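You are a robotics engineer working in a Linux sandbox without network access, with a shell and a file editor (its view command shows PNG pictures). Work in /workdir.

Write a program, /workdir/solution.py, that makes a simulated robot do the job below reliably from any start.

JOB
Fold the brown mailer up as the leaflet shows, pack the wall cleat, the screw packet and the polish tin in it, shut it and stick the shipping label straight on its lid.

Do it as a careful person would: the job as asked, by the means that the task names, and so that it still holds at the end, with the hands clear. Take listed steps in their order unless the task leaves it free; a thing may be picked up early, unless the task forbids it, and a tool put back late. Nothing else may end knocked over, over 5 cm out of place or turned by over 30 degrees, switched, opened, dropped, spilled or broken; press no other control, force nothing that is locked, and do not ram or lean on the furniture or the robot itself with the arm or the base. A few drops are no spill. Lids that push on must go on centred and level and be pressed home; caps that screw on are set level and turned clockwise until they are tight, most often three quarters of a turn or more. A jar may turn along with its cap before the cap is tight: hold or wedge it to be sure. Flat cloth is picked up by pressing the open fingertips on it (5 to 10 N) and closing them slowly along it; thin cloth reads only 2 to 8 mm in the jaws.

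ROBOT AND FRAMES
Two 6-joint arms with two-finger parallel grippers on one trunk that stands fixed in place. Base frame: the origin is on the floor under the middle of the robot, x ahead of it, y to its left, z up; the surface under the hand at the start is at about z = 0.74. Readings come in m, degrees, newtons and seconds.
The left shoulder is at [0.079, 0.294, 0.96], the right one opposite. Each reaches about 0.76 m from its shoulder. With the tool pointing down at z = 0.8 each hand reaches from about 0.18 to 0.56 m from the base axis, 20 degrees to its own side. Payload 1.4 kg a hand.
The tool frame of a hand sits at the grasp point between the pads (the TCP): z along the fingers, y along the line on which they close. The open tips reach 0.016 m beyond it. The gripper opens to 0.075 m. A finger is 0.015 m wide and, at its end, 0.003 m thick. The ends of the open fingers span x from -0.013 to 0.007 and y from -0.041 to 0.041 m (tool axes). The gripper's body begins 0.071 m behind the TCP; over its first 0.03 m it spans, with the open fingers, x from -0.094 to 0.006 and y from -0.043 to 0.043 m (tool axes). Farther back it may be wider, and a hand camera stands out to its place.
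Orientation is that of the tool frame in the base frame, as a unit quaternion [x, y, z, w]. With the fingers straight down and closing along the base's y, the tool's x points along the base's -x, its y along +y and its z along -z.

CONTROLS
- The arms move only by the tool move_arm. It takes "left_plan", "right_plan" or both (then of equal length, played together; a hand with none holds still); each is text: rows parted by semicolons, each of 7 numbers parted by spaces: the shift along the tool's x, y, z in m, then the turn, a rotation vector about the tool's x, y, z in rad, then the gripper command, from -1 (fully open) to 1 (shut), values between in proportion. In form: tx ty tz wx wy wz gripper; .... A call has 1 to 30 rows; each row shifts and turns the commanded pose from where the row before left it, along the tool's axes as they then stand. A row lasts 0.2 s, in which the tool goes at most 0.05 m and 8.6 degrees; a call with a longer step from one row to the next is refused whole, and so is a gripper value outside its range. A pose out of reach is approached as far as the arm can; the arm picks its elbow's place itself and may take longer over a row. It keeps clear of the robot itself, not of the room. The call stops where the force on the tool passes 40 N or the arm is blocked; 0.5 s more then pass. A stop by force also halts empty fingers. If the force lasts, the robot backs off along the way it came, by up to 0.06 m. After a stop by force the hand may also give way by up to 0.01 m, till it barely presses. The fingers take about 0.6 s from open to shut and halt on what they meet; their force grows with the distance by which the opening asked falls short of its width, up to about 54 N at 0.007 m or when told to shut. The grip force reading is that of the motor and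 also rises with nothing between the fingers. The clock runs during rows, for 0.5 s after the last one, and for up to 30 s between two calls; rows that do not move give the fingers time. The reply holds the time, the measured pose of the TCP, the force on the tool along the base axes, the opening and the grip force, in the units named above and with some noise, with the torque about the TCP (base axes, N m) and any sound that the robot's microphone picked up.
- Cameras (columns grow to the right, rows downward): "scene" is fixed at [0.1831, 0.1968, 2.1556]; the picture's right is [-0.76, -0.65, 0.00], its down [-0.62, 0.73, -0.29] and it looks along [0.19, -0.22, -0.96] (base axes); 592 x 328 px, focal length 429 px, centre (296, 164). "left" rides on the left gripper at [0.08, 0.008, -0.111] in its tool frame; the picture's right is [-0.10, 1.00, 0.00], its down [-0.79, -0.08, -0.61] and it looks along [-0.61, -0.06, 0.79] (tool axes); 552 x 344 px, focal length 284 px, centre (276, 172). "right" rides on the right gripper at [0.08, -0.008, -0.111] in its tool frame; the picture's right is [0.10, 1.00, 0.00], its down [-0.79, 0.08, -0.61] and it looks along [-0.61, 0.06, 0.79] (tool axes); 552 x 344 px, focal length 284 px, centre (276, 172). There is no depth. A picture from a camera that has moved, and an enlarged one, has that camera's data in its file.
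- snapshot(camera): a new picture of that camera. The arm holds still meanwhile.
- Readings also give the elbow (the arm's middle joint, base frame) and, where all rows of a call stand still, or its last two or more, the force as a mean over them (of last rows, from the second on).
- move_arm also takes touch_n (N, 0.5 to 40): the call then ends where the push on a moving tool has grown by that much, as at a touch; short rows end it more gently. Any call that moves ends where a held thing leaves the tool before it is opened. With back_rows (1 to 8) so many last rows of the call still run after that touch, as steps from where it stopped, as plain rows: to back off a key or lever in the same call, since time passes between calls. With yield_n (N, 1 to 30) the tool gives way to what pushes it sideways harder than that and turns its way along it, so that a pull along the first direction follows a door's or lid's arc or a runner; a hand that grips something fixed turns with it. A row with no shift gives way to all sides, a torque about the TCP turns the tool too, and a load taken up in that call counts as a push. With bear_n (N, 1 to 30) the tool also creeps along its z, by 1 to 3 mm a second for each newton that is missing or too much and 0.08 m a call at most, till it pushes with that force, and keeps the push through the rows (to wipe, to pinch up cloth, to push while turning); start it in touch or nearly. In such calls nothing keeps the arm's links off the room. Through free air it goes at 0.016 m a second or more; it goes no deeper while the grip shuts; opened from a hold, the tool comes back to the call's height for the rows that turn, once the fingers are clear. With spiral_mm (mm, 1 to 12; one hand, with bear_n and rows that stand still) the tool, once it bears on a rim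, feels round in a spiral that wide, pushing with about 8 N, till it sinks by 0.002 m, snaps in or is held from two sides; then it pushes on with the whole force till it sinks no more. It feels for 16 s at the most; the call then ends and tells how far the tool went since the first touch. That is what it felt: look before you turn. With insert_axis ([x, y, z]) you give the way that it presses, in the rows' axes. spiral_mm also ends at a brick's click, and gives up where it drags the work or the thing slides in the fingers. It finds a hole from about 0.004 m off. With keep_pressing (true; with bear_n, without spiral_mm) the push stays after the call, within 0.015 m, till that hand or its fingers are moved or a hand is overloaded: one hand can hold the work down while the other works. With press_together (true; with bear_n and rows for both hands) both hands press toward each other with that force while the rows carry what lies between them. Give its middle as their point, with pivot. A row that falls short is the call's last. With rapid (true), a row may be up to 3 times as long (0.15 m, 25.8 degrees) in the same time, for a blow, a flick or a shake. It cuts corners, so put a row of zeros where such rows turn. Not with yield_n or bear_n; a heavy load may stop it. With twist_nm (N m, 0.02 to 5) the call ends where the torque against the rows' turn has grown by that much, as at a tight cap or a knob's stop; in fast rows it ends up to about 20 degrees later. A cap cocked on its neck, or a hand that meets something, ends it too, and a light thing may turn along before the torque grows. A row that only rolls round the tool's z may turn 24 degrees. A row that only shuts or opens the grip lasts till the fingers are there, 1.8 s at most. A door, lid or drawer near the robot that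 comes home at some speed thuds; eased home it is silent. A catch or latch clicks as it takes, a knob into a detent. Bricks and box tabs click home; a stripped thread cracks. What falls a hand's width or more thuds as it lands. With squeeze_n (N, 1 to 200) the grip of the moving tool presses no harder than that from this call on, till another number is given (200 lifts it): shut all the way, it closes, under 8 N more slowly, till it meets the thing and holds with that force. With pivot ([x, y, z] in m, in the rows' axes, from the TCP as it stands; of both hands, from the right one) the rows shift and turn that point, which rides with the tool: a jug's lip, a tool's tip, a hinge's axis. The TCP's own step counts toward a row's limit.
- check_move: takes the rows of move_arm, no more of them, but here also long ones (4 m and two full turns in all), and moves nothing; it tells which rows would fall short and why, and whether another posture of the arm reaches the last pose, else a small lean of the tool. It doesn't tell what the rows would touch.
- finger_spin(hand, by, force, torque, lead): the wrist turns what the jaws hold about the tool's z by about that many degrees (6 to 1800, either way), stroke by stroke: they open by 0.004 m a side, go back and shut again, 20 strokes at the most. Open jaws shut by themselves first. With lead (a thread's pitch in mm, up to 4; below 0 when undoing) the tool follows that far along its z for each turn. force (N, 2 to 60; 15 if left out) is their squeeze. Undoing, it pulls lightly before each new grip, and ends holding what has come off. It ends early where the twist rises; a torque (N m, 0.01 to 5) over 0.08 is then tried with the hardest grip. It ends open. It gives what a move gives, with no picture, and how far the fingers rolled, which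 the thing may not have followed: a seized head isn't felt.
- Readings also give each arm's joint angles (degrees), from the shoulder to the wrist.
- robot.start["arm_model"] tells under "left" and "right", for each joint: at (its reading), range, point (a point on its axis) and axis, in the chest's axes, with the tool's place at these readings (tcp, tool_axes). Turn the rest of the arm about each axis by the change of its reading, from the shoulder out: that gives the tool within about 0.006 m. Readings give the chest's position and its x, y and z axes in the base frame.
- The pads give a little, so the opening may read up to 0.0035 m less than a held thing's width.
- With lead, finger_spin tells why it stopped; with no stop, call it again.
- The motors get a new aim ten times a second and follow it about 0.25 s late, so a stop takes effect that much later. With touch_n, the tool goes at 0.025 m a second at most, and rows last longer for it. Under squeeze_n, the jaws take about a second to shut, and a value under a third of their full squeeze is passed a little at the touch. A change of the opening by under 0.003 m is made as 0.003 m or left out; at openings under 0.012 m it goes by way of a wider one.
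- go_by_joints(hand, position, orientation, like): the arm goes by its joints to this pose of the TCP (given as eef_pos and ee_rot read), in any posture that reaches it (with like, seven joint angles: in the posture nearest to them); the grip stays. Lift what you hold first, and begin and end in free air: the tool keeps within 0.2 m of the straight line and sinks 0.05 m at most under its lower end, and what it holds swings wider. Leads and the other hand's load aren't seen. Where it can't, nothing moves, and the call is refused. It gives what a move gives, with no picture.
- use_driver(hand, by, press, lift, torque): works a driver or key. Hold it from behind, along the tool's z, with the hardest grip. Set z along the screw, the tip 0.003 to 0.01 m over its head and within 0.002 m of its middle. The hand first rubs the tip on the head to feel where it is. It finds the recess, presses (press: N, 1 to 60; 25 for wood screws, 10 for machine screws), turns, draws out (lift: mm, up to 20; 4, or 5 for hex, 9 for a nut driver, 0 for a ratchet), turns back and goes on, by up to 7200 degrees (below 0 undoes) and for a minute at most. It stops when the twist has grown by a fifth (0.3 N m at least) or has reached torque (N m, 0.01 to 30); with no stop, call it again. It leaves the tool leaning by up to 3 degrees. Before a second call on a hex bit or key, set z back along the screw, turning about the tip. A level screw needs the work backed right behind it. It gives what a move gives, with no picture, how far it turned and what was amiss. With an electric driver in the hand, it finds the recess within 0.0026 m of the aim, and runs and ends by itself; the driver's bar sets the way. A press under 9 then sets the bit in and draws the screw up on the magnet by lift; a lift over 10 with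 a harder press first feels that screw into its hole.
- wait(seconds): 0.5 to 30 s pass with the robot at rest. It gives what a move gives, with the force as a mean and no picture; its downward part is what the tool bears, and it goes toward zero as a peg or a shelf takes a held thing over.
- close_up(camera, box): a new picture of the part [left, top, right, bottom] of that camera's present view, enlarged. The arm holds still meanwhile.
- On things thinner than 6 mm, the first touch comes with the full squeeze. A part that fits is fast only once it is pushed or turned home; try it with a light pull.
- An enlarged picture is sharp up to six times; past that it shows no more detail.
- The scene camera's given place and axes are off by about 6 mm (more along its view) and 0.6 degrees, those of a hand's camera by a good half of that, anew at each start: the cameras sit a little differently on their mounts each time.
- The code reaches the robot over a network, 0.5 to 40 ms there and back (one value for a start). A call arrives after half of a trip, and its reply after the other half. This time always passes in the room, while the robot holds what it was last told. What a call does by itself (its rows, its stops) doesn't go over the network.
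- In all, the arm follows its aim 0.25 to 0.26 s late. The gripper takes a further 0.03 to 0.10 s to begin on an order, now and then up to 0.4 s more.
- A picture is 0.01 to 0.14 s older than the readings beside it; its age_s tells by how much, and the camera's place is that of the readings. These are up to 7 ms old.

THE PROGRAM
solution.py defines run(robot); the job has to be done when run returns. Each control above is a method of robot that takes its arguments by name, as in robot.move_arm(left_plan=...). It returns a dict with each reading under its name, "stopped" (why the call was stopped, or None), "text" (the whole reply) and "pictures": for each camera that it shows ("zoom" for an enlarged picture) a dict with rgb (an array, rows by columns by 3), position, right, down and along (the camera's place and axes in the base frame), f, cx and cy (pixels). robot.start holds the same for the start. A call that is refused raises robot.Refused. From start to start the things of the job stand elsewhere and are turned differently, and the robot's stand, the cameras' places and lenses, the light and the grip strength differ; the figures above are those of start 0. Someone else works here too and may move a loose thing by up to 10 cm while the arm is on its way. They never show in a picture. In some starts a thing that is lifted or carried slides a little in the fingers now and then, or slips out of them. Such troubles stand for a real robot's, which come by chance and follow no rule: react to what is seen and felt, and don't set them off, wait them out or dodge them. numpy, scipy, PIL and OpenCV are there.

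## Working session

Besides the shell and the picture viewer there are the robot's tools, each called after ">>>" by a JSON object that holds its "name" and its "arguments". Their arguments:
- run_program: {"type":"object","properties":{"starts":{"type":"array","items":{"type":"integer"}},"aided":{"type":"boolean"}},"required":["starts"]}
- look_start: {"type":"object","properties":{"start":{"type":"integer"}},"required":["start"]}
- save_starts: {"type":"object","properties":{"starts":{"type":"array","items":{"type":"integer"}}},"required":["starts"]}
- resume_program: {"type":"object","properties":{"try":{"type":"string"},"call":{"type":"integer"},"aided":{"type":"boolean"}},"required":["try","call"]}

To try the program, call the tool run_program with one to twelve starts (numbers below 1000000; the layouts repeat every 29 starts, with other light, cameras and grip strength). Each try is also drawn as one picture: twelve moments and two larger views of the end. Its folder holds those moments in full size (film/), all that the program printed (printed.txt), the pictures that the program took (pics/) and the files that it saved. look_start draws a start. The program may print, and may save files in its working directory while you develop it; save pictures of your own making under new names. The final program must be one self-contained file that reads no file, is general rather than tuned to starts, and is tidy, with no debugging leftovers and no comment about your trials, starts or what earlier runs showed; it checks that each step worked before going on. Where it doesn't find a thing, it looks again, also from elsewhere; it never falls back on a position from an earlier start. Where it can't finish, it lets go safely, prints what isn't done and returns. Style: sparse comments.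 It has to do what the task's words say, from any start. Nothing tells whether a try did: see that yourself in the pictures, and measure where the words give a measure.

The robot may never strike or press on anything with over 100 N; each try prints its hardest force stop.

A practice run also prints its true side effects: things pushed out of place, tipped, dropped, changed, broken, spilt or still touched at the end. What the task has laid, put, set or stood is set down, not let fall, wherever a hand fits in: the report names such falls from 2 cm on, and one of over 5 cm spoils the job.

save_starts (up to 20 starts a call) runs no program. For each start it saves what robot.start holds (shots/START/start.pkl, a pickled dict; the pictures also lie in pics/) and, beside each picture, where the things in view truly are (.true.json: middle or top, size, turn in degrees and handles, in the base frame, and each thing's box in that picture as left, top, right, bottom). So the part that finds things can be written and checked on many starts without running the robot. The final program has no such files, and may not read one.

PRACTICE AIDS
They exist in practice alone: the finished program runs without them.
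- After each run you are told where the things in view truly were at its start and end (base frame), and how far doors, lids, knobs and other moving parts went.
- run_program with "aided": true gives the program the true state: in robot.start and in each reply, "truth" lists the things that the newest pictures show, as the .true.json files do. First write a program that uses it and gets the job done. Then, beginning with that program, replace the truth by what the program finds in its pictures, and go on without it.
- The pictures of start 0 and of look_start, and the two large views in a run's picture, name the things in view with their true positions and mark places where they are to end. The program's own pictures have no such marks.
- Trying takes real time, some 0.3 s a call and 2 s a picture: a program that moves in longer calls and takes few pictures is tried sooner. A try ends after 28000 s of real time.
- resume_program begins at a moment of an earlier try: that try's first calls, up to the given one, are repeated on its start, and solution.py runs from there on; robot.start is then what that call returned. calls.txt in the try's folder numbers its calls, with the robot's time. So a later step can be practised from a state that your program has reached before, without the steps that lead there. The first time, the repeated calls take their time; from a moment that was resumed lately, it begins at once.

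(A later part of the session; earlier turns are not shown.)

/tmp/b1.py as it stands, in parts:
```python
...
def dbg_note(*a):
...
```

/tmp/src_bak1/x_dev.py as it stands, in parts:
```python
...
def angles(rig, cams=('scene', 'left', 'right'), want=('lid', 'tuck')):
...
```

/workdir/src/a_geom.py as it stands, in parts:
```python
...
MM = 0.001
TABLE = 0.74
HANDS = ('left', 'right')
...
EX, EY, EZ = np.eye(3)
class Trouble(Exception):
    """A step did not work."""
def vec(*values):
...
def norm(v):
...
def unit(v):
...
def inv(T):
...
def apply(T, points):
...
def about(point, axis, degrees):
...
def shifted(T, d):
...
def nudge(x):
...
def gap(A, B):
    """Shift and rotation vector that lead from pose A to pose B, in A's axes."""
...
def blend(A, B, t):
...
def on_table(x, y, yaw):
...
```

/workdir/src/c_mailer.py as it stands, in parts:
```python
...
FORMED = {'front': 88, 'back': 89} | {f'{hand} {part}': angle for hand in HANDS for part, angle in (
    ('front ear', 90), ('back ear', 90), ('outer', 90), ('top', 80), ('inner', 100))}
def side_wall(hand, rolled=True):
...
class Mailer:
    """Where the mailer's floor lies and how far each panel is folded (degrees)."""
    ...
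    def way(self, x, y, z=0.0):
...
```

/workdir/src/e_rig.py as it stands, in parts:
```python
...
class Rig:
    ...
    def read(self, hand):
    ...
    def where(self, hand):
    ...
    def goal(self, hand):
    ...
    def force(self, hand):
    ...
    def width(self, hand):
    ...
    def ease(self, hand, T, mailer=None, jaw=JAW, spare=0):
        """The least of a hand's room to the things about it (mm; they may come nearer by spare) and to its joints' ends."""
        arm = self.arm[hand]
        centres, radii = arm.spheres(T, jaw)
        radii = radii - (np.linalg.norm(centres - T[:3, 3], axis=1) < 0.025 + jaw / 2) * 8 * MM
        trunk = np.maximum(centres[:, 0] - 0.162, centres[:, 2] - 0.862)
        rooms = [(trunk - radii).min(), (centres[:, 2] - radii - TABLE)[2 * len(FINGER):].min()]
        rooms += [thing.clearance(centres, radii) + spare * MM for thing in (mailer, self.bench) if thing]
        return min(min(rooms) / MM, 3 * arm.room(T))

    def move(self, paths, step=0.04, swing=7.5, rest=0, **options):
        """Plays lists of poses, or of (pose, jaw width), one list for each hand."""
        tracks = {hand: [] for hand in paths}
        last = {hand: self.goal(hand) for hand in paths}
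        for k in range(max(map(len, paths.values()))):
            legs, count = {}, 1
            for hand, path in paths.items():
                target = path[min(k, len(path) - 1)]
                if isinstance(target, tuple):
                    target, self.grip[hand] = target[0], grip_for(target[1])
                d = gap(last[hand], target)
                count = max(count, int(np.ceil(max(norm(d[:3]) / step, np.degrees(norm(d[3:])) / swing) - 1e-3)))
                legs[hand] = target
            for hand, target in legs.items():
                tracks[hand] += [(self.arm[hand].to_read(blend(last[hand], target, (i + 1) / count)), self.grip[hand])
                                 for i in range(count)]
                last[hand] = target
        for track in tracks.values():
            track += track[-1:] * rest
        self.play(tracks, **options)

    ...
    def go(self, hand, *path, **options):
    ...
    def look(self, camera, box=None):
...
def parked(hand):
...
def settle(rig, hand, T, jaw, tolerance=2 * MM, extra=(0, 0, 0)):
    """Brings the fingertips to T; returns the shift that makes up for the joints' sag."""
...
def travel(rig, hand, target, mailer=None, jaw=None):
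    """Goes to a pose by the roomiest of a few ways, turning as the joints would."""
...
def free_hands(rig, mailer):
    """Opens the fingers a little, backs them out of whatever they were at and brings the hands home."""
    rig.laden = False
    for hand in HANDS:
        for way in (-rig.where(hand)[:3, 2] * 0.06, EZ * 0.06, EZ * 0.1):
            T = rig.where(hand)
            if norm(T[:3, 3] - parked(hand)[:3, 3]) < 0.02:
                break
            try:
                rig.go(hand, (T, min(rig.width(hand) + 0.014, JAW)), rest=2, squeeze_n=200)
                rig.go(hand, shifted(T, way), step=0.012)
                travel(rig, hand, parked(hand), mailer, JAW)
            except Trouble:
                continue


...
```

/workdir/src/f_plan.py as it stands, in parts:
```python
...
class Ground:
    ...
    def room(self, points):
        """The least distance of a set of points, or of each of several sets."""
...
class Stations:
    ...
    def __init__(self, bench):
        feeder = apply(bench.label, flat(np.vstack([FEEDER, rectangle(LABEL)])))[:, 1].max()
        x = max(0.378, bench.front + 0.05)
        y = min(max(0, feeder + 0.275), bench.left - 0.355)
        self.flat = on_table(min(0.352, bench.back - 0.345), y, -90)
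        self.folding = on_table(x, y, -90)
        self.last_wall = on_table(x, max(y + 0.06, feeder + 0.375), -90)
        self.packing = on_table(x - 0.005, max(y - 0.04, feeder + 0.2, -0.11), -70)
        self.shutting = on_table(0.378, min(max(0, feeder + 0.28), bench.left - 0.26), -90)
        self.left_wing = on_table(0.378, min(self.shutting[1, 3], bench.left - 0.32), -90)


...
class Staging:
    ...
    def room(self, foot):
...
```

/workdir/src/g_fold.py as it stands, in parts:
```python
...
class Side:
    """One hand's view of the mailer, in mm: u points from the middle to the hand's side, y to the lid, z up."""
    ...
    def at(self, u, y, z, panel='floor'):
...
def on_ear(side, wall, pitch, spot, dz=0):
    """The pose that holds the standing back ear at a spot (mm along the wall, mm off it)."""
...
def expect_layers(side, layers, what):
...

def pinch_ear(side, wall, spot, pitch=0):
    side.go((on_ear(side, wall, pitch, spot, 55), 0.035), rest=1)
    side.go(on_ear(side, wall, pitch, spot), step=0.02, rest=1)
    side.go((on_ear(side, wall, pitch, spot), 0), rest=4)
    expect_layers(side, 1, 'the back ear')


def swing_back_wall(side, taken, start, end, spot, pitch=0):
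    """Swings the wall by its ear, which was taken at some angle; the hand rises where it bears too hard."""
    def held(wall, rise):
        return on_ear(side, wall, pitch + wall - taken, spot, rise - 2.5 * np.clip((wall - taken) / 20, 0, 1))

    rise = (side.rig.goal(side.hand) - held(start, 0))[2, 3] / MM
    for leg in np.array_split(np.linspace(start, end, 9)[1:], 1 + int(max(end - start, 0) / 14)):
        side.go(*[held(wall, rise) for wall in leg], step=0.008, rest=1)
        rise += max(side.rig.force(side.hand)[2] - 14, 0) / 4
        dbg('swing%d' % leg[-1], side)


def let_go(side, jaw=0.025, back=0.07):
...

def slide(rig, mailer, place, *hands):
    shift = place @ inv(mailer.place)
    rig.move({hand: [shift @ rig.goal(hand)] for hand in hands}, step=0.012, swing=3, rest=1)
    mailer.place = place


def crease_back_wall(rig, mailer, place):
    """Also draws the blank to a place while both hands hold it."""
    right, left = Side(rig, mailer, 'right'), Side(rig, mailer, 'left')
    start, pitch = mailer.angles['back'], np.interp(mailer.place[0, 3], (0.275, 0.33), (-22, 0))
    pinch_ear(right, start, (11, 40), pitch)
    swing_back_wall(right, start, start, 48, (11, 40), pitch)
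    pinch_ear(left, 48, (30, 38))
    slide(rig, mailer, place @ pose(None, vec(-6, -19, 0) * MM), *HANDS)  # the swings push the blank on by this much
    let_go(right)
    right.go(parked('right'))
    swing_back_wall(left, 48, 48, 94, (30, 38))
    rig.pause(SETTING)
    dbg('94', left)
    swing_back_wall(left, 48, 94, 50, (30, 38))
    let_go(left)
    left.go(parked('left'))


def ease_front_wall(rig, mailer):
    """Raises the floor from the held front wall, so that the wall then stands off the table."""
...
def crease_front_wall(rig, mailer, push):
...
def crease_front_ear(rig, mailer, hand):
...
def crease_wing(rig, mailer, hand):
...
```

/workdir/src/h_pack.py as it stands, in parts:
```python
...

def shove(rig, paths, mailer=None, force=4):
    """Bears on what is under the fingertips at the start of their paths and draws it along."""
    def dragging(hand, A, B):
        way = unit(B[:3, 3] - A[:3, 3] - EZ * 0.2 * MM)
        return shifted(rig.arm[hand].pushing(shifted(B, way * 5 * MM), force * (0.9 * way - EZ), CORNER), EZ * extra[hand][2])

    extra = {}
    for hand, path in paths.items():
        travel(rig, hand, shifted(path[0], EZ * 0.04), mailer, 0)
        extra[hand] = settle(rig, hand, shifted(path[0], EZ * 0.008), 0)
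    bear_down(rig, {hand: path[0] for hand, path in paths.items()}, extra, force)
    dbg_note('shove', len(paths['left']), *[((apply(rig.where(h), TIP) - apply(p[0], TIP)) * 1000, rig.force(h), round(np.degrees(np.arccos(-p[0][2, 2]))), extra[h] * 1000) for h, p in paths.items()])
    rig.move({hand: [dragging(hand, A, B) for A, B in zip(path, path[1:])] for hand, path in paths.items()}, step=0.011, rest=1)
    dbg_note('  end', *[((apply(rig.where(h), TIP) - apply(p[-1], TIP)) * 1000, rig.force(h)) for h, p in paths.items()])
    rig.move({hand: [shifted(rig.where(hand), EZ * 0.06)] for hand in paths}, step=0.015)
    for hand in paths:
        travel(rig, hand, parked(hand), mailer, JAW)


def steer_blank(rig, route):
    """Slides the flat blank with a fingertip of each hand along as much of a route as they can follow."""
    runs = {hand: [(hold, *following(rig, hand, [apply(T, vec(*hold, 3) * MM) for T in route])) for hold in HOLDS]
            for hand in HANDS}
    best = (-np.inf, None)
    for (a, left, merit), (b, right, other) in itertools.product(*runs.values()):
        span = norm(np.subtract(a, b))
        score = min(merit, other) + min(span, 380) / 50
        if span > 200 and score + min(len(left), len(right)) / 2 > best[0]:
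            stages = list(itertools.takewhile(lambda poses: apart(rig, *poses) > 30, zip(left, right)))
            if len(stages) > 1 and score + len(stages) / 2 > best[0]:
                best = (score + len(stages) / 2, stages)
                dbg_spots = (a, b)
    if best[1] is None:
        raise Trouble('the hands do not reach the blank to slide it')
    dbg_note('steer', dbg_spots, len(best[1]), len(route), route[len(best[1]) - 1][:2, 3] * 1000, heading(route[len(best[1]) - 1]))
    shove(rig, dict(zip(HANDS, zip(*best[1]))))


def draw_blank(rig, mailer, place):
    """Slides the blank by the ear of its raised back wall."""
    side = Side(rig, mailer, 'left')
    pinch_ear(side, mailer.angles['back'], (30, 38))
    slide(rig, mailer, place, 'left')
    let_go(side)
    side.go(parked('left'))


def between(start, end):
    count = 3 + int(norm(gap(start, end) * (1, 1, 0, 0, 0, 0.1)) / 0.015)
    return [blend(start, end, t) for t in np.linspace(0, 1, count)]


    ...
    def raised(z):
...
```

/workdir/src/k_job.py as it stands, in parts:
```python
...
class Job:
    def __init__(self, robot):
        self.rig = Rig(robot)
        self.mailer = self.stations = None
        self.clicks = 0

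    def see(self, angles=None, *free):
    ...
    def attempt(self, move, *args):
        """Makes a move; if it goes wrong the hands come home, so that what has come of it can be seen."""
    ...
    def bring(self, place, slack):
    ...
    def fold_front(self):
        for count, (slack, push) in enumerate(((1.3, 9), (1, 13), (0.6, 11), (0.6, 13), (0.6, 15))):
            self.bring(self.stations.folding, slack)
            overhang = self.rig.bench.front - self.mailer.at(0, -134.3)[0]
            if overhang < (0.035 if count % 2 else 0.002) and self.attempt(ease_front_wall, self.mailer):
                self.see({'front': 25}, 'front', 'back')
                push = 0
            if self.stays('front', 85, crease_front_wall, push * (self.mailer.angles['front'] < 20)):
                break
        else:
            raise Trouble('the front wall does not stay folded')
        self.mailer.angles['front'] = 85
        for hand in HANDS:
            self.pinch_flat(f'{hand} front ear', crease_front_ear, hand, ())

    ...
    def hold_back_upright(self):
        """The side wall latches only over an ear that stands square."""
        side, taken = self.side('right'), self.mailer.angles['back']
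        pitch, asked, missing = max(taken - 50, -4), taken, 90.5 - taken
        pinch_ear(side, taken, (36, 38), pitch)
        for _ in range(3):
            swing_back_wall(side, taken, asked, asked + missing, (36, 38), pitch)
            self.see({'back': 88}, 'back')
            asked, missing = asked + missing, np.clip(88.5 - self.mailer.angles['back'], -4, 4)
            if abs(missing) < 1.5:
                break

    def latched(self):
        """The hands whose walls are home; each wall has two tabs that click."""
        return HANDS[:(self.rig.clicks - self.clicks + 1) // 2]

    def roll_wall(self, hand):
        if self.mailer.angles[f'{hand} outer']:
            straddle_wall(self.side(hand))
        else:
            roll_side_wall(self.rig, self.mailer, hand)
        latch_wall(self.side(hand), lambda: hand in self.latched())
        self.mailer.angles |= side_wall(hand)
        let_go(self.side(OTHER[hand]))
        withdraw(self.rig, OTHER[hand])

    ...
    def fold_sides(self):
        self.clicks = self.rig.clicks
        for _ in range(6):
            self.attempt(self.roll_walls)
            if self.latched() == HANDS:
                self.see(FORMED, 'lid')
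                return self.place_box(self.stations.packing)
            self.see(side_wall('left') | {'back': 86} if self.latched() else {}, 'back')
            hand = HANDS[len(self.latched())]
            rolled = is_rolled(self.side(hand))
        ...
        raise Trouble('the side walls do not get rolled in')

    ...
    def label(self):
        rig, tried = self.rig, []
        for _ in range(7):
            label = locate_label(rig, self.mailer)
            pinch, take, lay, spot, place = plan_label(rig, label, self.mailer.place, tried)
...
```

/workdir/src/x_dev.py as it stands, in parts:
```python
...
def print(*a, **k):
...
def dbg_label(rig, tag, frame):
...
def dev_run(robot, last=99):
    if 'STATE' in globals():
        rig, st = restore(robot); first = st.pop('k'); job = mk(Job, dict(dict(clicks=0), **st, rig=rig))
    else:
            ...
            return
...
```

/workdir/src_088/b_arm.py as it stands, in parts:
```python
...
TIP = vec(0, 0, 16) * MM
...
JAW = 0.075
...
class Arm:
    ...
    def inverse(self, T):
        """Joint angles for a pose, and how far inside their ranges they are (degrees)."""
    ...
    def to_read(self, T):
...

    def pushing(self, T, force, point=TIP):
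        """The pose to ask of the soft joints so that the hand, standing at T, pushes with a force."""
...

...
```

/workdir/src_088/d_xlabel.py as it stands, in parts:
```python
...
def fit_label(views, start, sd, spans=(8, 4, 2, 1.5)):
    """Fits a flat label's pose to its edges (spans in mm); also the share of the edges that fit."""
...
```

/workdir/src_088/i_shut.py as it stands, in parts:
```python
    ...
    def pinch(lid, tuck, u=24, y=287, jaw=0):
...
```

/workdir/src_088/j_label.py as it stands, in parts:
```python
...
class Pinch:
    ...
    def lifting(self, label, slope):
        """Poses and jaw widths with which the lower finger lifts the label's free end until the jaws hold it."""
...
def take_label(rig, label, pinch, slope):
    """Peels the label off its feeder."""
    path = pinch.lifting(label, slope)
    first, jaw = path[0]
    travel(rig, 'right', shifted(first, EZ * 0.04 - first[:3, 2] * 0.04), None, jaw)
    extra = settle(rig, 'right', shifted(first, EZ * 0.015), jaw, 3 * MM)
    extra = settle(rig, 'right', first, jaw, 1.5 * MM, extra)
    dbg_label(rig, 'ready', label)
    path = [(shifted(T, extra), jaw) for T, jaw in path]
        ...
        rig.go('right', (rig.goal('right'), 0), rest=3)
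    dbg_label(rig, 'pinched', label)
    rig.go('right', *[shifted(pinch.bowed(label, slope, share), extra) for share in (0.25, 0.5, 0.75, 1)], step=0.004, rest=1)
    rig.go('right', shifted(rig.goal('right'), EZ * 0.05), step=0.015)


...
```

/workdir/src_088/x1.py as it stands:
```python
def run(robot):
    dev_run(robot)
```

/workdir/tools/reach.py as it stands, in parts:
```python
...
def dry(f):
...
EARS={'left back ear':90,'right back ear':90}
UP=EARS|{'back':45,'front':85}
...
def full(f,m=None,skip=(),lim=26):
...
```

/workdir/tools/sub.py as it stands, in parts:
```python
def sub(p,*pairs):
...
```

```bash
cd /workdir && cp -r src src_092 && cat > /tmp/e1.py <<'E'
exec(open('/workdir/tools/sub.py').read())
sub('b_arm.py',('''    def pushing(self''','''    def eased(self, T):
        """The pose leaned outward about the fingertips, where that keeps the wrist off its stop."""
        tip = apply(T, TIP)
        leaned = (about(tip, unit(np.cross(tip - self.base, EZ)), lean) @ T for lean in range(16))
        return next((pose for pose in leaned if self.room(pose) > 4), T)

    def pushing(self'''))
sub('e_rig.py',('''                tracks[hand] += [(self.arm[hand].to_read(blend(last[hand], target, (i + 1) / count)), self.grip[hand])
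                                 for i in range(count)]
''','''                arm = self.arm[hand]
                tracks[hand] += [(arm.to_read(arm.eased(blend(last[hand], target, (i + 1) / count))), self.grip[hand])
                                 for i in range(count)]
'''),
('''                rig.go(hand, shifted(T, way), step=0.012)
''','''                T = shifted(T, way)
                rig.go(hand, T, shifted(T, EZ * max(TABLE + 0.13 - T[2, 3], 0)), step=0.012)
'''))
between('h_pack.py','def shove(','def steer_blank','''def shove(rig, paths, mailer=None):
    """Bears on what is under the fingertips at the start of their paths and draws it along."""
    strokes = {}
    for hand, path in paths.items():
        travel(rig, hand, shifted(path[0], EZ * 0.04), mailer, 0)
        extra = settle(rig, hand, shifted(path[0], EZ * 0.008), 0)
        leads = [unit(B[:3, 3] - A[:3, 3] - EZ * 0.2 * MM) * 9 * MM for A, B in zip(path, path[1:])]
        strokes[hand] = [shifted(path[0], extra)] * 5 + [shifted(T, extra * EZ + lead) for T, lead in zip(path[1:], leads)]
    rig.move({hand: stroke[:1] for hand, stroke in strokes.items()}, step=0.006, rest=1)
    dbg_note('shove', len(paths['left']), *[((apply(rig.where(h), TIP) - apply(p[0], TIP)) * 1000, rig.force(h), round(np.degrees(np.arccos(-p[0][2, 2])))) for h, p in paths.items()])
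    rig.halted |= set(paths)
    rig.move(strokes, step=0.01, rest=1, bear_n=3)
    dbg_note('  end', *[((apply(rig.where(h), TIP) - apply(p[-1], TIP)) * 1000, rig.force(h)) for h, p in paths.items()], [l for l in rig.reply['text'].split('\\n') if not l.startswith(('left_', 'right_', 'time', 'chest'))][:2])
    rig.move({hand: [shifted(rig.where(hand), EZ * 0.06)] for hand in paths}, step=0.015)
    for hand in paths:
        travel(rig, hand, parked(hand), mailer, JAW)


''')
between('h_pack.py','def draw_blank(','def between','''def draw_blank(rig, mailer, place):
    """Slides the blank by both ears of its raised back wall."""
    sides = [Side(rig, mailer, hand) for hand in HANDS]
    for side in sides:
        pinch_ear(side, mailer.angles['back'], (22, 38), ear_pitch(mailer))
    slide(rig, mailer, place, *HANDS)
    for side in sides:
        let_go(side)
    rig.move({hand: [parked(hand)] for hand in HANDS})


''')
between('g_fold.py','def pinch_ear(','def swing_back_wall','''def ear_pitch(mailer):
    return np.interp(mailer.place[0, 3], (0.275, 0.33, 0.38, 0.47), (-22, 0, 0, 32))


def pinch_ear(side, wall, spot, pitch=0):
    outward = side.mailer.way(side.s, 0) * 6 * MM  # the ear may lean out
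    side.go((shifted(on_ear(side, wall, pitch, spot, 55), outward), 0.048), rest=1)
    side.go(shifted(on_ear(side, wall, pitch, spot), outward), step=0.02, rest=1)
    side.go((on_ear(side, wall, pitch, spot), 0.03), (on_ear(side, wall, pitch, spot), 0), rest=4)
    expect_layers(side, 1, 'the back ear')


''')
between('g_fold.py','def slide(','def crease_back_wall','''def slide(rig, mailer, place, *hands):
    """Moves the held mailer, and makes up for what the hands then lag behind."""
    shift = place @ inv(mailer.place)
    ends = {hand: apply(shift @ rig.where(hand), TIP) for hand in hands}
    rig.move({hand: [shift @ rig.goal(hand)] for hand in hands}, step=0.012, swing=3, rest=1)
    for _ in range(2):
        lags = {hand: (ends[hand] - apply(rig.where(hand), TIP)) * (1, 1, 0) for hand in hands}
        dbg_note('  lag', *[lag * 1000 for lag in lags.values()])
        if 3 * MM < max(map(norm, lags.values())) < 25 * MM:
            rig.move({hand: [shifted(rig.goal(hand), 0.8 * lag)] for hand, lag in lags.items()}, step=0.008, rest=1)
    mailer.place = place


''')
sub('g_fold.py',("mailer.angles['back'], np.interp(mailer.place[0, 3], (0.275, 0.33), (-22, 0))","mailer.angles['back'], min(ear_pitch(mailer), 0)"),
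("vec(-6, -19, 0) * MM","vec(-6, -16, 0) * MM"))
sub('f_plan.py',("        self.folding = on_table(x, y, -90)\n","        self.folding = on_table(x + 0.003, y, -92)\n        self.first_wall = on_table(x - 0.001, y, -91)\n"))
sub('k_job.py',("((1.3, 9), (1, 13)","((1, 9), (1, 13)"),
('''            if abs(missing) < 1.5:
                break
''','''            if abs(missing) < 1.5:
                return
        if abs(missing) > 3.5:
            raise Trouble('the back wall does not stand square')
'''),
('''        for _ in range(6):
            self.attempt(self.roll_walls)
''','''        for _ in range(6):
            if not self.latched() and not self.mailer.angles['left outer']:
                self.bring(self.stations.first_wall, 1.1)
            self.attempt(self.roll_walls)
'''),
("for _ in range(7):\n            label","for _ in range(9):\n            label"))
sub('j_label.py',('''    path = pinch.lifting(label, slope)
    first, jaw = path[0]
''','''    first, jaw = pinch.lifting(label, slope)[0]
'''),
('''    extra = settle(rig, 'right', first, jaw, 1.5 * MM, extra)
''','''    seen, share = fit_label([rig.look('right')], label, vec(0.004, 0.004, 0.002, 0.005, 0.005, 0.02), (7, 4, 2, 1.5))
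    dbg_note('close', share, gap(label, seen)[:3] * 1000, np.degrees(gap(label, seen)[3:]))
    if share < 0.25:
        raise Trouble('the label is no longer where it was')
    if share > 0.5:
        label = label @ nudge(gap(label, seen) * (1, 1, 1, 0, 0, 1))
    path = pinch.lifting(label, slope)
    extra = settle(rig, 'right', path[0][0], jaw, 1.2 * MM, extra)
'''),
('''    dbg_label(rig, 'pinched', label)
''','''    dbg_label(rig, 'pinched', label)
    if rig.width('right') > 8 * MM:
        raise Trouble('the label stands on edge between the jaws')
'''))
E
python3 /tmp/e1.py; cat tools/build.py | head -30; sed -n 1,134p src/c_mailer.py | grep -n -A14 'def side_wall\|def way\|^FORMED'; grep -n "functools\|^import\|^from" src/a_geom.py; grep -n "pose" src/b_arm.py | head -20
```

```text
import sys,glob,base64,os
os.chdir('/workdir')
src=''.join(open(f).read() for f in sorted(glob.glob('src/[a-w]_*.py')))+open('src/x_dev.py').read()
if len(sys.argv)>2:
    b=open(sys.argv[2],'rb').read(); src+='STATE=%r\n'%base64.b64encode(b).decode()
    import pickletools
    for op,arg,_ in pickletools.genops(b):
        if op.name.startswith('BININT'): print('resume call',arg); break
src+=open(sys.argv[1]).read()
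compile(src,'solution.py','exec'); open('solution.py','w').write(src)
44:FORMED = {'front': 88, 'back': 89} | {f'{hand} {part}': angle for hand in HANDS for part, angle in (
45-    ('front ear', 90), ('back ear', 90), ('outer', 90), ('top', 80), ('inner', 100))}
46-
47-
48:def side_wall(hand, rolled=True):
49-    return {f'{hand} {part}': FORMED[f'{hand} {part}'] * rolled for part in ('outer', 'top', 'inner')}
50-
51-
52-def inside(outline, points):
53-    """Which of the 2-D points lie within a polygon."""
54-    a, b = outline, np.roll(outline, -1, 0)
55-    x, y = points[..., 0, None], points[..., 1, None]
56-    spans = (a[:, 1] > y) != (b[:, 1] > y)
57-    cross = a[:, 0] + (y - a[:, 1]) * (b[:, 0] - a[:, 0]) / (b[:, 1] - a[:, 1] + 1e-12)
58-    return (spans & (x < cross)).sum(-1) % 2 == 1
59-
60-
61-def distance_to(outline, points):
62-    """How far 2-D points lie outside a polygon."""
--
110:    def way(self, x, y, z=0.0):
111-        return self.place[:3, :3] @ vec(x, y, z)
112-
113-    def clearance(self, centres, radii):
114-        """The least room between spheres and the panels that stand up."""
115-        least = np.inf
116-        for name, frame in self.frames().items():
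117-            if frame[2, 2] < 0.95:
118-                p = apply(inv(frame), centres)
119-                least = min(least, (np.hypot(distance_to(PANELS[name][3], p[:, :2]), p[:, 2] - CARD / 2) - radii).min())
120-        return least - CARD / 2
121-
122-    def hidden(self, eye, points, frames, but=None):
123-        """Which points have card between them and the eye."""
124-        covered = np.zeros(len(points), bool)
2:import heapq
3:import itertools
4:import re
6:import cv2
7:import numpy as np
8:from scipy.ndimage import map_coordinates
9:from scipy.optimize import least_squares
10:from scipy.spatial.transform import Rotation
17:    """The hand's pose with axes R that puts its given point at a place."""
18:    return pose(R, np.asarray(at, float) - R @ point)
40:        """Tool pose and the places of shoulder, elbow, wrist pitch and wrist yaw."""
49:        return pose(R, wrist + R @ self.HAND), (shoulder, elbow, pitch, wrist), R4
55:        """Joint angles for a pose, and how far inside their ranges they are (degrees)."""
91:        """The pose leaned outward about the fingertips, where that keeps the wrist off its stop."""
94:        return next((pose for pose in leaned if self.room(pose) > 4), T)
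97:        """The pose to ask of the soft joints so that the hand, standing at T, pushes with a force."""
```

```bash
cd /workdir && cat > /tmp/e2.py <<'E'
exec(open('/workdir/tools/sub.py').read())
sub('b_arm.py',('''        tip = apply(T, TIP)
        leaned = (about(tip, unit(np.cross(tip - self.base, EZ)), lean) @ T for lean in range(16))
        return next((pose for pose in leaned if self.room(pose) > 4), T)
''','''        tip, stop = apply(T, TIP), self.limits[3, 1] + self.offset[3] - np.radians(4)
        options = (about(tip, unit(np.cross(tip - self.base, EZ)), lean) @ T for lean in range(16))
        return next((leaned for leaned in options if self.inverse(leaned)[0][3] < stop), T)
'''))
sub('k_job.py',("        self.clicks = 0\n","        self.clicks, self.raised = 0, set()\n"),
("            if not self.latched() and not self.mailer.angles['left outer']:\n","            if not self.raised:\n"),
("    def roll_wall(self, hand):\n","    def roll_wall(self, hand):\n        self.raised.add(hand)\n"))
sub('x_dev.py',("dict(clicks=0)","dict(clicks=0, raised=set())"))
E
python3 /tmp/e2.py; cat > /tmp/w1.py <<'E'
exec(open('/workdir/tools/reach.py').read())
def hb(rig,m):
    side,taken=Side(rig,m,'right'),m.angles['back']; pitch=max(taken-50,-4)
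    pinch_ear(side,taken,(36,38),pitch); swing_back_wall(side,taken,taken,92,(36,38),pitch)
for y in (0,-0.12):
 for yaw in (-91,-86):
  for x in (0.30,0.355,0.385,0.402,0.43,0.47):
    m=lambda a:Mailer(on_table(x,y,yaw),a)
    B=EARS|{'back':43}
    print(y,yaw,int(x*1000),'draw',dry(lambda r:draw_blank(r,m(B),on_table(.378,y,-91))),'| hb',dry(lambda r:hb(r,m(UP|{'back':40}))),'|',full(lambda r:draw_blank(r,m(UP),on_table(x,y,yaw)),m(FORMED|UP|side_wall('left',0)|side_wall('right',0)),lim=15))
print(dry(lambda r:crease_wing(r,Mailer(on_table(.378,-.087,-87),FORMED),'left')))
E
python3 /tmp/w1.py; python3 tools/build.py src/x1.py; python3 tools/names.py
```

```text
0 -91 300 draw l  5@9 +3  r  5@11+3  | hb r 17@1 +3  | l:left wing=0@2 l:lid=0@3 r:lid=0@6
0 -91 355 draw l 13@12+3  r 13@12+3  | hb r 16@1 +3  | l:left back ear=4@3 r:right back ear=4@6
0 -91 385 draw l 13@12+3  r 13@12+3  | hb r  9@1 +3  | l:left back ear=5@7 r:right back ear=5@7
0 -91 402 draw l 13@12+3  r 13@12+3  | hb r  5@1 +3  | l:left back ear=7@3 r:right back ear=7@6
0 -91 430 draw l 13@12+3  r 13@12+3  | hb r  2@2 far | l:left back ear=8@3 r:right back ear=8@6
0 -91 470 draw l 13@12+3  r 13@12+3  | hb r -5@2 far | l:left back ear=13@7 r:right back ear=13@6
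0 -86 300 draw l  5@9 +3  r  5@11+3  | hb r 17@1 +3  | l:lid=0@3 r:room=11@11 r:right wing=9@11 r:lid=0@6
0 -86 355 draw l 13@12+3  r 13@12+3  | hb r 13@1 +3  | l:left back ear=4@3 r:right back ear=4@6
0 -86 385 draw l 13@12+3  r 13@12+3  | hb r  6@1 +3  | l:left back ear=5@7 r:right back ear=5@7
0 -86 402 draw l 13@12+3  r 13@12+3  | hb r  5@1 +3  | l:left back ear=7@3 r:right back ear=7@7
0 -86 430 draw l 13@12+3  r 13@12+3  | hb r -0@2 far | l:left back ear=8@7 r:right back ear=8@6
0 -86 470 draw l 13@12+3  r 13@12+3  | hb r -5@2 far | l:left back ear=13@3 r:right back ear=13@6
-0.12 -91 300 draw l  1@7 far r  5@11+3  | hb r  6@7 +2  | l:room=6@9 l:left wing=10@2 l:lid=0@3 r:right wing=0@7 r:lid=0@10
-0.12 -91 355 draw l -1@7 far r 13@12+3  | hb r 17@7 +2  | l:room=6@9 l:left back ear=4@7 r:right back ear=4@6
-0.12 -91 385 draw l  0@3 far r 13@12+3  | hb r 17@1 +3  | l:room=2@3 l:left back ear=5@3 r:right back ear=5@6
-0.12 -91 402 draw l -1@1 far r 13@12+3  | hb r 13@1 +3  | l:room=1@9 l:left back ear=7@3 r:right back ear=7@6
-0.12 -91 430 draw l 12@1 far r 13@12+3  | hb r  4@1 +3  | l:room=12@1 l:left back ear=8@3 r:right back ear=8@6
-0.12 -91 470 draw l 13@12+3  r 13@12+3  | hb r  0@3 far | l:left back ear=13@7 r:right back ear=13@6
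-0.12 -86 300 draw l  1@7 far r  5@11+3  | hb r  6@7 +2  | l:room=6@9 l:left wing=0@7 l:lid=0@2 r:lid=0@6 r:right wing=0@5
-0.12 -86 355 draw l -1@7 far r 13@12+3  | hb r 17@1 +3  | l:room=9@9 l:left back ear=4@3 r:right back ear=4@6
-0.12 -86 385 draw l  2@9 far r 13@12+3  | hb r 15@1 +3  | l:room=4@9 l:left back ear=5@7 r:right back ear=5@7
-0.12 -86 402 draw l  9@1 far r 13@12+3  | hb r 10@1 +3  | l:room=9@9 l:left back ear=7@3 r:right back ear=7@6
-0.12 -86 430 draw l 13@12+3  r 13@12+3  | hb r  5@1 +3  | l:left back ear=8@3 r:right back ear=8@7
-0.12 -86 470 draw l 13@12+3  r 13@12+3  | hb r -3@3 far | l:left back ear=13@3 r:right back ear=13@6
l 13@11+3  r  5@1 +3 
undefined STATE in restore
unused ['run']
```

```bash
cd /workdir && cat > /tmp/e3.py <<'E'
exec(open('/workdir/tools/sub.py').read())
between('b_arm.py','    def eased(','    def pushing(','''    def eased(self, T):
        """The pose leaned outward about the fingertips, where that keeps the wrist off its stop and the elbow bent."""
        tip = apply(T, TIP)
        for lean in range(20):
            leaned = about(tip, unit(np.cross(tip - self.base, EZ)), lean) @ T
            q = self.inverse(leaned)[0] - self.offset
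            if q[3] < self.limits[3, 1] - np.radians(4) and q[2] > np.radians(32):
                return leaned
        return T

''')
sub('g_fold.py',('''def ear_pitch(mailer):
    return np.interp(mailer.place[0, 3], (0.275, 0.33, 0.38, 0.47), (-22, 0, 0, 32))
''','''def ear_pitch(side):
    """The lean of the fingers that suits the back ear's distance."""
    far = norm((side.at(100, 60, 0) - side.rig.arm[side.hand].base)[:2])
    return np.interp(side.mailer.place[0, 3], (0.275, 0.33), (-22, 0)) + np.interp(far, (0.41, 0.51), (0, 32))
'''),("min(ear_pitch(mailer), 0)","min(ear_pitch(right), 0)"))
sub('h_pack.py',("ear_pitch(mailer)","ear_pitch(side)"))
E
python3 /tmp/e3.py; cat >> /tmp/w1.py <<'E'
for y in (0,-0.12,0.02):
  print(y,dry(lambda r:crease_back_wall(r,Mailer(on_table(.352,y,-90),EARS),on_table(.381,y,-92))),'|',dry(lambda r:ease_front_wall(r,Mailer(on_table(.385,y,-92),EARS|{'back':43}))),'|',dry(lambda r:crease_front_wall(r,Mailer(on_table(.385,y,-92),EARS|{'back':43}),9)),'|',*[dry(lambda r:crease_front_ear(r,Mailer(on_table(.385,y,-92),UP),h)) for h in HANDS])
E
python3 /tmp/w1.py | cut -c1-100 | sed -n '1,6p;13,30p'; python3 tools/build.py src/x1.py; python3 tools/names.py
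```

```text
0 -91 300 draw l  5@9 +3  r  5@11+3  | hb r 17@1 +3  | l:left wing=0@2 l:lid=0@3 r:lid=0@6
0 -91 355 draw l 13@12+3  r 13@12+3  | hb r 16@1 +3  | l:left back ear=4@3 r:right back ear=4@6
0 -91 385 draw l 13@12+3  r 13@12+3  | hb r  9@1 +3  | l:left back ear=7@3 r:right back ear=6@7
0 -91 402 draw l 13@12+3  r 13@12+3  | hb r  5@1 +3  | l:left back ear=7@7 r:right back ear=7@7
0 -91 430 draw l 13@12+3  r 13@12+3  | hb r  6@1 +3  | l:left back ear=9@3 r:right back ear=8@7
0 -91 470 draw l 13@12+3  r 13@12+3  | hb r  4@1 +3  | l:left back ear=13@7 r:right back ear=13@6
-0.12 -91 300 draw l  6@7 far r  5@11+3  | hb r  6@7 +2  | l:left back ear=5@7 r:right wing=0@7 r:li
-0.12 -91 355 draw l 13@12+3  r 13@12+3  | hb r 17@7 +2  | l:left back ear=9@7 r:right back ear=4@6
-0.12 -91 385 draw l 13@12+3  r 13@12+3  | hb r 17@1 +3  | l:left back ear=12@3 r:right back ear=4@6
-0.12 -91 402 draw l 13@12+3  r 13@12+3  | hb r 13@1 +3  | l:left back ear=13@3 r:right back ear=4@6
-0.12 -91 430 draw l 13@12+3  r 13@12+3  | hb r  4@1 +3  | l:left back ear=13@3 r:right back ear=7@6
-0.12 -91 470 draw l 13@12+3  r 13@12+3  | hb r  5@1 +3  | l:left back ear=13@7 r:right back ear=8@7
-0.12 -86 300 draw l  7@9 far r  5@11+3  | hb r  6@7 +2  | l:lid=10@2 l:left back ear=5@7 r:lid=0@6 
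-0.12 -86 355 draw l 13@12+3  r 13@12+3  | hb r 17@1 +3  | l:left back ear=8@3 r:right back ear=4@6
-0.12 -86 385 draw l 13@12+3  r 13@12+3  | hb r 15@1 +3  | l:left back ear=11@3 r:right back ear=4@7
-0.12 -86 402 draw l 13@12+3  r 13@12+3  | hb r 10@1 +3  | l:left back ear=13@3 r:right back ear=5@6
-0.12 -86 430 draw l 13@12+3  r 13@12+3  | hb r  5@1 +3  | l:left back ear=13@3 r:right back ear=7@7
-0.12 -86 470 draw l 13@12+3  r 13@12+3  | hb r  6@2 far | l:left back ear=13@3 r:right back ear=10@
l 13@11+3  r  5@1 +3 
0 l 13@22+3  r 13@14+3  | l 13@13+3  r 13@13+3  | l 13@16+3  r 13@16+3  | l 13@11+3  r 13@13+3  l 13
-0.12 l  6@21+3  r 13@14+3  | l  5@4 +3  r 13@13+3  | l  6@1 far r 13@16+3  | l 13@11+3  r 13@13+3  
0.02 l 13@22+3  r 13@14+3  | l 13@13+3  r 13@13+3  | l 13@16+3  r 13@16+3  | l 13@11+3  r 13@13+3  l
undefined STATE in restore
unused ['run']
```

```bash
cd /workdir && cat > /tmp/e4.py <<'E'
exec(open('/workdir/tools/sub.py').read())
between('g_fold.py','def ear_pitch(','def pinch_ear(','')
sub('g_fold.py',("min(ear_pitch(right), 0)","np.interp(mailer.place[0, 3], (0.275, 0.33), (-22, 0))"))
sub('h_pack.py',("        pinch_ear(side, mailer.angles['back'], (22, 38), ear_pitch(side))\n","""        far = norm((side.at(100, 60, 0) - rig.arm[side.hand].base)[:2])
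        pinch_ear(side, mailer.angles['back'], (22, 38), np.interp(far, (0.41, 0.51), (0, 32)))
"""))
E
python3 /tmp/e4.py; python3 /tmp/w1.py | cut -c1-110 | sed -n '1,2p;13,14p'; python3 tools/build.py src/x1.py; python3 tools/names.py
```

```text
0 -91 300 draw l 13@12+3  r 13@12+3  | hb r 17@1 +3  | l:left back ear=4@7 r:right back ear=4@6
0 -91 355 draw l 13@12+3  r 13@12+3  | hb r 16@1 +3  | l:left back ear=4@3 r:right back ear=4@6
-0.12 -91 300 draw l 13@12+3  r 13@12+3  | hb r  6@7 +2  | l:left back ear=7@3 r:right back ear=4@6
-0.12 -91 355 draw l 13@12+3  r 13@12+3  | hb r 17@7 +2  | l:left back ear=9@7 r:right back ear=4@6
undefined STATE in restore
unused ['run']
```

>>> {"name": "run_program", "arguments": {"starts": [323,324,330,333,336,343,345,346,325,327,341,331], "aided": true}}

```text
start 323: the program ran to its end; ended at 1098 s after 622 calls; force stops 1, the hardest at 46 N; side effects: none; picture: runs/093_start323/film.png
truly, at the start (base frame, m): brown mailer middle [0.292, -0.035, 0.741], turned -84.0 degrees; wall cleat middle [0.231, 0.339, 0.748], turned 93.0 degrees; brown mailer inside top [0.296, -0.034, 0.743], turned -84.0 degrees; screw packet middle [0.437, 0.225, 0.748], turned 112.0 degrees; polish tin middle [0.393, 0.343, 0.748], turned -48.0 degrees; shipping label middle [0.402, -0.331, 0.815], turned -116.0 degrees; brown mailer right outer wall middle [0.306, -0.172, 0.741], turned to 0.0 degrees (shut 90.0, open 0.0); brown mailer back wall middle [0.392, -0.025, 0.741], turned to -0.0 degrees (shut 90.0, open 0.0); brown mailer right back ear middle [0.404, -0.154, 0.741], turned to 0.0 degrees (shut 90.0, open 0.0); brown mailer right wall top middle [0.31, -0.21, 0.741], turned to 0.0 degrees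 (shut 90.0, open 0.0); brown mailer front wall middle [0.193, -0.045, 0.741], turned to 0.0 degrees (shut 90.0, open 0.0); brown mailer right front ear middle [0.207, -0.174, 0.741], turned to -0.0 degrees (shut 90.0, open 0.0); brown mailer right inner wall middle [0.314, -0.247, 0.741], turned to 0.0 degrees (shut 90.0, open 0.0); brown mailer lid middle [0.49, -0.015, 0.741], turned to 0.0 degrees (shut 90.0, open 0.0); brown mailer right lid wing middle [0.503, -0.132, 0.741], turned to 0.0 degrees (shut 90.0, open 0.0); brown mailer left outer wall middle [0.278, 0.102, 0.741], turned to 0.0 degrees (shut 90.0, open 0.0)
truly, at the end (base frame, m): shipping label middle [0.392, -0.01, 0.81], turned -90.0 degrees; label feeder middle [0.432, -0.345, 0.777], turned -116.0 degrees; brown mailer left wall top middle [0.393, 0.114, 0.811], turned to 80.5 degrees (shut 90.0, open 0.0); brown mailer left front ear middle [0.357, 0.113, 0.775], turned to 89.6 degrees (shut 90.0, open 0.0); brown mailer right wall top middle [0.396, -0.087, 0.811], turned to 81.1 degrees (shut 90.0, open 0.0); brown mailer left outer wall middle [0.393, 0.117, 0.776], turned to 89.7 degrees (shut 90.0, open 0.0); brown mailer right front ear middle [0.36, -0.087, 0.775], turned to 89.6 degrees (shut 90.0, open 0.0); brown mailer left inner wall middle [0.393, 0.11, 0.778], turned to 98.8 degrees (shut 90.0, open 0.0); brown mailer left lid wing middle [0.393, 0.104, 0.782], turned to 92.5 degrees (shut 90.0, open 0.0); brown mailer right outer wall middle [0.397, -0.09, 0.776], turned to 89.7 degrees (shut 90.0, open 0.0); brown mailer right inner wall middle [0.396, -0.083, 0.778], turned to 98.2 degrees (shut 90.0, open 0.0); brown mailer right lid wing middle [0.397, -0.077, 0.782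], turned to 93.2 degrees (shut 90.0, open 0.0); fence lock lever middle [0.54, 0.51, 0.935], turned to -0.0 degrees (shut 0.0, open 75.0); brown mailer lid middle [0.395, 0.014, 0.808], turned to 90.9 degrees (shut 90.0, open 0.0); brown mailer front wall middle [0.329, 0.012, 0.776], turned to 89.3 degrees (shut 90.0, open 0.0); brown mailer tuck flap middle [0.332, 0.012, 0.775], turned to 88.8 degrees (shut 90.0, open 0.0)
truly, parts that move: brown mailer right outer wall turns from 90 (shut) to 0 (open) degrees: 0 at the start, 0 to 90.4 on the way, 89.7 at the end; brown mailer back wall turns from 90 (shut) to 0 (open) degrees: -0 at the start, -0 to 92 on the way, 91 at the end; brown mailer right back ear turns from 90 (shut) to 0 (open) degrees: 0 at the start, 0 to 172 on the way, 89.6 at the end; brown mailer right wall top turns from 90 (shut) to 0 (open) degrees: 0 at the start, -0.1 to 98.3 on the way, 81.1 at the end; brown mailer front wall turns from 90 (shut) to 0 (open) degrees: 0 at the start, 0 to 156 on the way, 89.3 at the end; brown mailer right front ear turns from 90 (shut) to 0 (open) degrees: -0 at the start, -61.6 to 172 on the way, 89.6 at the end; brown mailer right inner wall turns from 90 (shut) to 0 (open) degrees: 0 at the start, 0 to 109 on the way, 98.2 at the end; brown mailer lid turns from 90 (shut) to 0 (open) degrees: 0 at the start, -55.1 to 91.1 on the way, 90.9 at the end
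DONE 622

start 324: the program ran to its end; ended at 1117 s after 647 calls; force stops 1, the hardest at 40 N; side effects: none; picture: runs/093_start324/film.png
truly, at the start (base frame, m): brown mailer middle [0.538, -0.093, 0.741], turned 80.0 degrees; wall cleat middle [0.316, 0.247, 0.748], turned -172.0 degrees; brown mailer inside top [0.534, -0.092, 0.743], turned 80.0 degrees; screw packet middle [0.583, 0.277, 0.748], turned -8.0 degrees; polish tin middle [0.479, 0.386, 0.748], turned 123.0 degrees; shipping label middle [0.335, -0.348, 0.815], turned -122.0 degrees; brown mailer lid middle [0.343, -0.058, 0.741], turned to 0.0 degrees (shut 90.0, open 0.0); brown mailer tuck flap middle [0.249, -0.041, 0.741], turned to -0.0 degrees (shut 90.0, open 0.0); brown mailer left lid wing middle [0.321, -0.174, 0.741], turned to 0.0 degrees (shut 90.0, open 0.0); brown mailer back wall middle [0.439, -0.075, 0.741], turned to -0.0 degrees (shut 90.0, open 0.0); brown mailer right lid wing middle [0.363, 0.058, 0.741], turned to 0.0 degrees (shut 90.0, open 0.0); brown mailer left back ear middle [0.418, -0.203, 0.741], turned to 0.0 degrees (shut 90.0, open 0.0); brown mailer right back ear middle [0.464, 0.052, 0.741], turned to 0.0 degrees (shut 90.0, open 0.0); brown mailer left outer wall middle [0.513, -0.229, 0.741], turned to 0.0 degrees (shut 90.0, open 0.0); brown mailer left wall top middle [0.507, -0.266, 0.741], turned to 0.0 degrees (shut 90.0, open 0.0); label feeder middle [0.363, -0.365, 0.777], turned -122.0 degrees
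truly, at the end (base frame, m): brown mailer middle [0.416, -0.053, 0.777], turned -104.0 degrees; wall cleat middle [0.332, 0.407, 0.748], turned -90.0 degrees; brown mailer inside top [0.42, -0.054, 0.777], turned -104.0 degrees; screw packet middle [0.312, 0.337, 0.748], turned 90.0 degrees; polish tin middle [0.479, 0.386, 0.748], turned 123.0 degrees; shipping label middle [0.335, -0.348, 0.815], turned -122.0 degrees; brown mailer right inner wall middle [0.371, -0.26, 0.787], turned to 9.2 degrees (shut 90.0, open 0.0); label feeder middle [0.363, -0.365, 0.777], turned -122.0 degrees; brown mailer right wall top middle [0.374, -0.224, 0.778], turned to 8.9 degrees (shut 90.0, open 0.0); brown mailer right front ear middle [0.38, -0.141, 0.829], turned to 101.7 degrees (shut 90.0, open 0.0); brown mailer right outer wall middle [0.382, -0.187, 0.777], turned to -0.0 degrees (shut 90.0, open 0.0); brown mailer left inner wall middle [0.467, 0.154, 0.778], turned to -0.7 degrees (shut 90.0, open 0.0); brown mailer front wall middle [0.378, -0.044, 0.843], turned to 85.4 degrees (shut 90.0, open 0.0); brown mailer right back ear middle [0.477, -0.171, 0.772], turned to 89.3 degrees (shut 90.0, open 0.0); brown mailer left wall top middle [0.458, 0.118, 0.778], turned to -0.9 degrees (shut 90.0, open 0.0); brown mailer left front ear middle [0.427, 0.047, 0.828], turned to 91.3 degrees (shut 90.0, open 0.0)
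truly, parts that move: brown mailer lid turns from 90 (shut) to 0 (open) degrees: 0 at the start, -0.4 to 0.1 on the way, -0.4 at the end; brown mailer tuck flap turns from 90 (shut) to 0 (open) degrees: -0 at the start, -0 to 0.1 on the way, 0.1 at the end; brown mailer left lid wing turns from 90 (shut) to 0 (open) degrees: 0 at the start, 0 to 0.1 on the way, 0.1 at the end; brown mailer back wall turns from 90 (shut) to 0 (open) degrees: -0 at the start, -0.1 to 92 on the way, 34 at the end; brown mailer right lid wing turns from 90 (shut) to 0 (open) degrees: 0 at the start, 0 to 0.2 on the way, 0.1 at the end; brown mailer left back ear turns from 90 (shut) to 0 (open) degrees: 0 at the start, 0 to 172 on the way, 89.2 at the end; brown mailer right back ear turns from 90 (shut) to 0 (open) degrees: 0 at the start, 0 to 172 on the way, 89.3 at the end; brown mailer left outer wall turns from 90 (shut) to 0 (open) degrees: 0 at the start, -1.1 to 0.9 on the way, 0.8 at the end
FAILED fold_front 644 Trouble('the right front ear does not get folded')

start 330: the program ran to its end; ended at 116 s after 150 calls; force stops 0; side effects: none; picture: runs/093_start330/film.png
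truly, at the start (base frame, m): brown mailer middle [0.49, -0.072, 0.741], turned 62.0 degrees; wall cleat middle [0.38, 0.352, 0.748], turned 88.0 degrees; brown mailer inside top [0.486, -0.071, 0.743], turned 62.0 degrees; screw packet middle [0.516, 0.238, 0.748], turned -106.0 degrees; polish tin middle [0.411, 0.249, 0.748], turned 123.0 degrees; shipping label middle [0.428, -0.39, 0.815], turned -64.0 degrees; brown mailer right lid wing middle [0.368, 0.125, 0.741], turned to 0.0 degrees (shut 90.0, open 0.0); brown mailer tuck flap middle [0.23, 0.064, 0.741], turned to -0.0 degrees (shut 90.0, open 0.0); brown mailer lid middle [0.314, 0.02, 0.741], turned to -0.0 degrees (shut 90.0, open 0.0); brown mailer right back ear middle [0.463, 0.088, 0.741], turned to 0.0 degrees (shut 90.0, open 0.0); brown mailer back wall middle [0.401, -0.026, 0.741], turned to -0.0 degrees (shut 90.0, open 0.0); brown mailer left lid wing middle [0.259, -0.084, 0.741], turned to 0.0 degrees (shut 90.0, open 0.0); label feeder middle [0.458, -0.375, 0.777], turned -64.0 degrees; brown mailer right outer wall middle [0.554, 0.05, 0.741], turned to 0.0 degrees (shut 90.0, open 0.0); brown mailer right wall top middle [0.572, 0.083, 0.741], turned to 0.0 degrees (shut 90.0, open 0.0); brown mailer left back ear middle [0.342, -0.141, 0.741], turned to 0.0 degrees (shut 90.0, open 0.0)
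truly, at the end (base frame, m): brown mailer middle [0.49, -0.072, 0.741], turned 62.0 degrees; wall cleat middle [0.38, 0.352, 0.748], turned 88.0 degrees; brown mailer inside top [0.486, -0.071, 0.743], turned 62.0 degrees; screw packet middle [0.516, 0.238, 0.748], turned -106.0 degrees; polish tin middle [0.411, 0.249, 0.748], turned 123.0 degrees; shipping label middle [0.428, -0.39, 0.815], turned -64.0 degrees; brown mailer left inner wall middle [0.391, -0.261, 0.741], turned to 0.0 degrees (shut 90.0, open 0.0); label feeder middle [0.458, -0.375, 0.777], turned -64.0 degrees; brown mailer left wall top middle [0.408, -0.228, 0.741], turned to 0.0 degrees (shut 90.0, open 0.0); brown mailer left back ear middle [0.342, -0.141, 0.741], turned to 0.0 degrees (shut 90.0, open 0.0); brown mailer left outer wall middle [0.426, -0.195, 0.741], turned to 0.0 degrees (shut 90.0, open 0.0); brown mailer right lid wing middle [0.368, 0.125, 0.741], turned to 0.0 degrees (shut 90.0, open 0.0); brown mailer left lid wing middle [0.259, -0.084, 0.741], turned to 0.0 degrees (shut 90.0, open 0.0); brown mailer tuck flap middle [0.23, 0.064, 0.741], turned to -0.0 degrees (shut 90.0, open 0.0); brown mailer left front ear middle [0.517, -0.233, 0.741], turned to -0.0 degrees (shut 90.0, open 0.0); brown mailer right back ear middle [0.463, 0.088, 0.741], turned to 0.0 degrees (shut 90.0, open 0.0)
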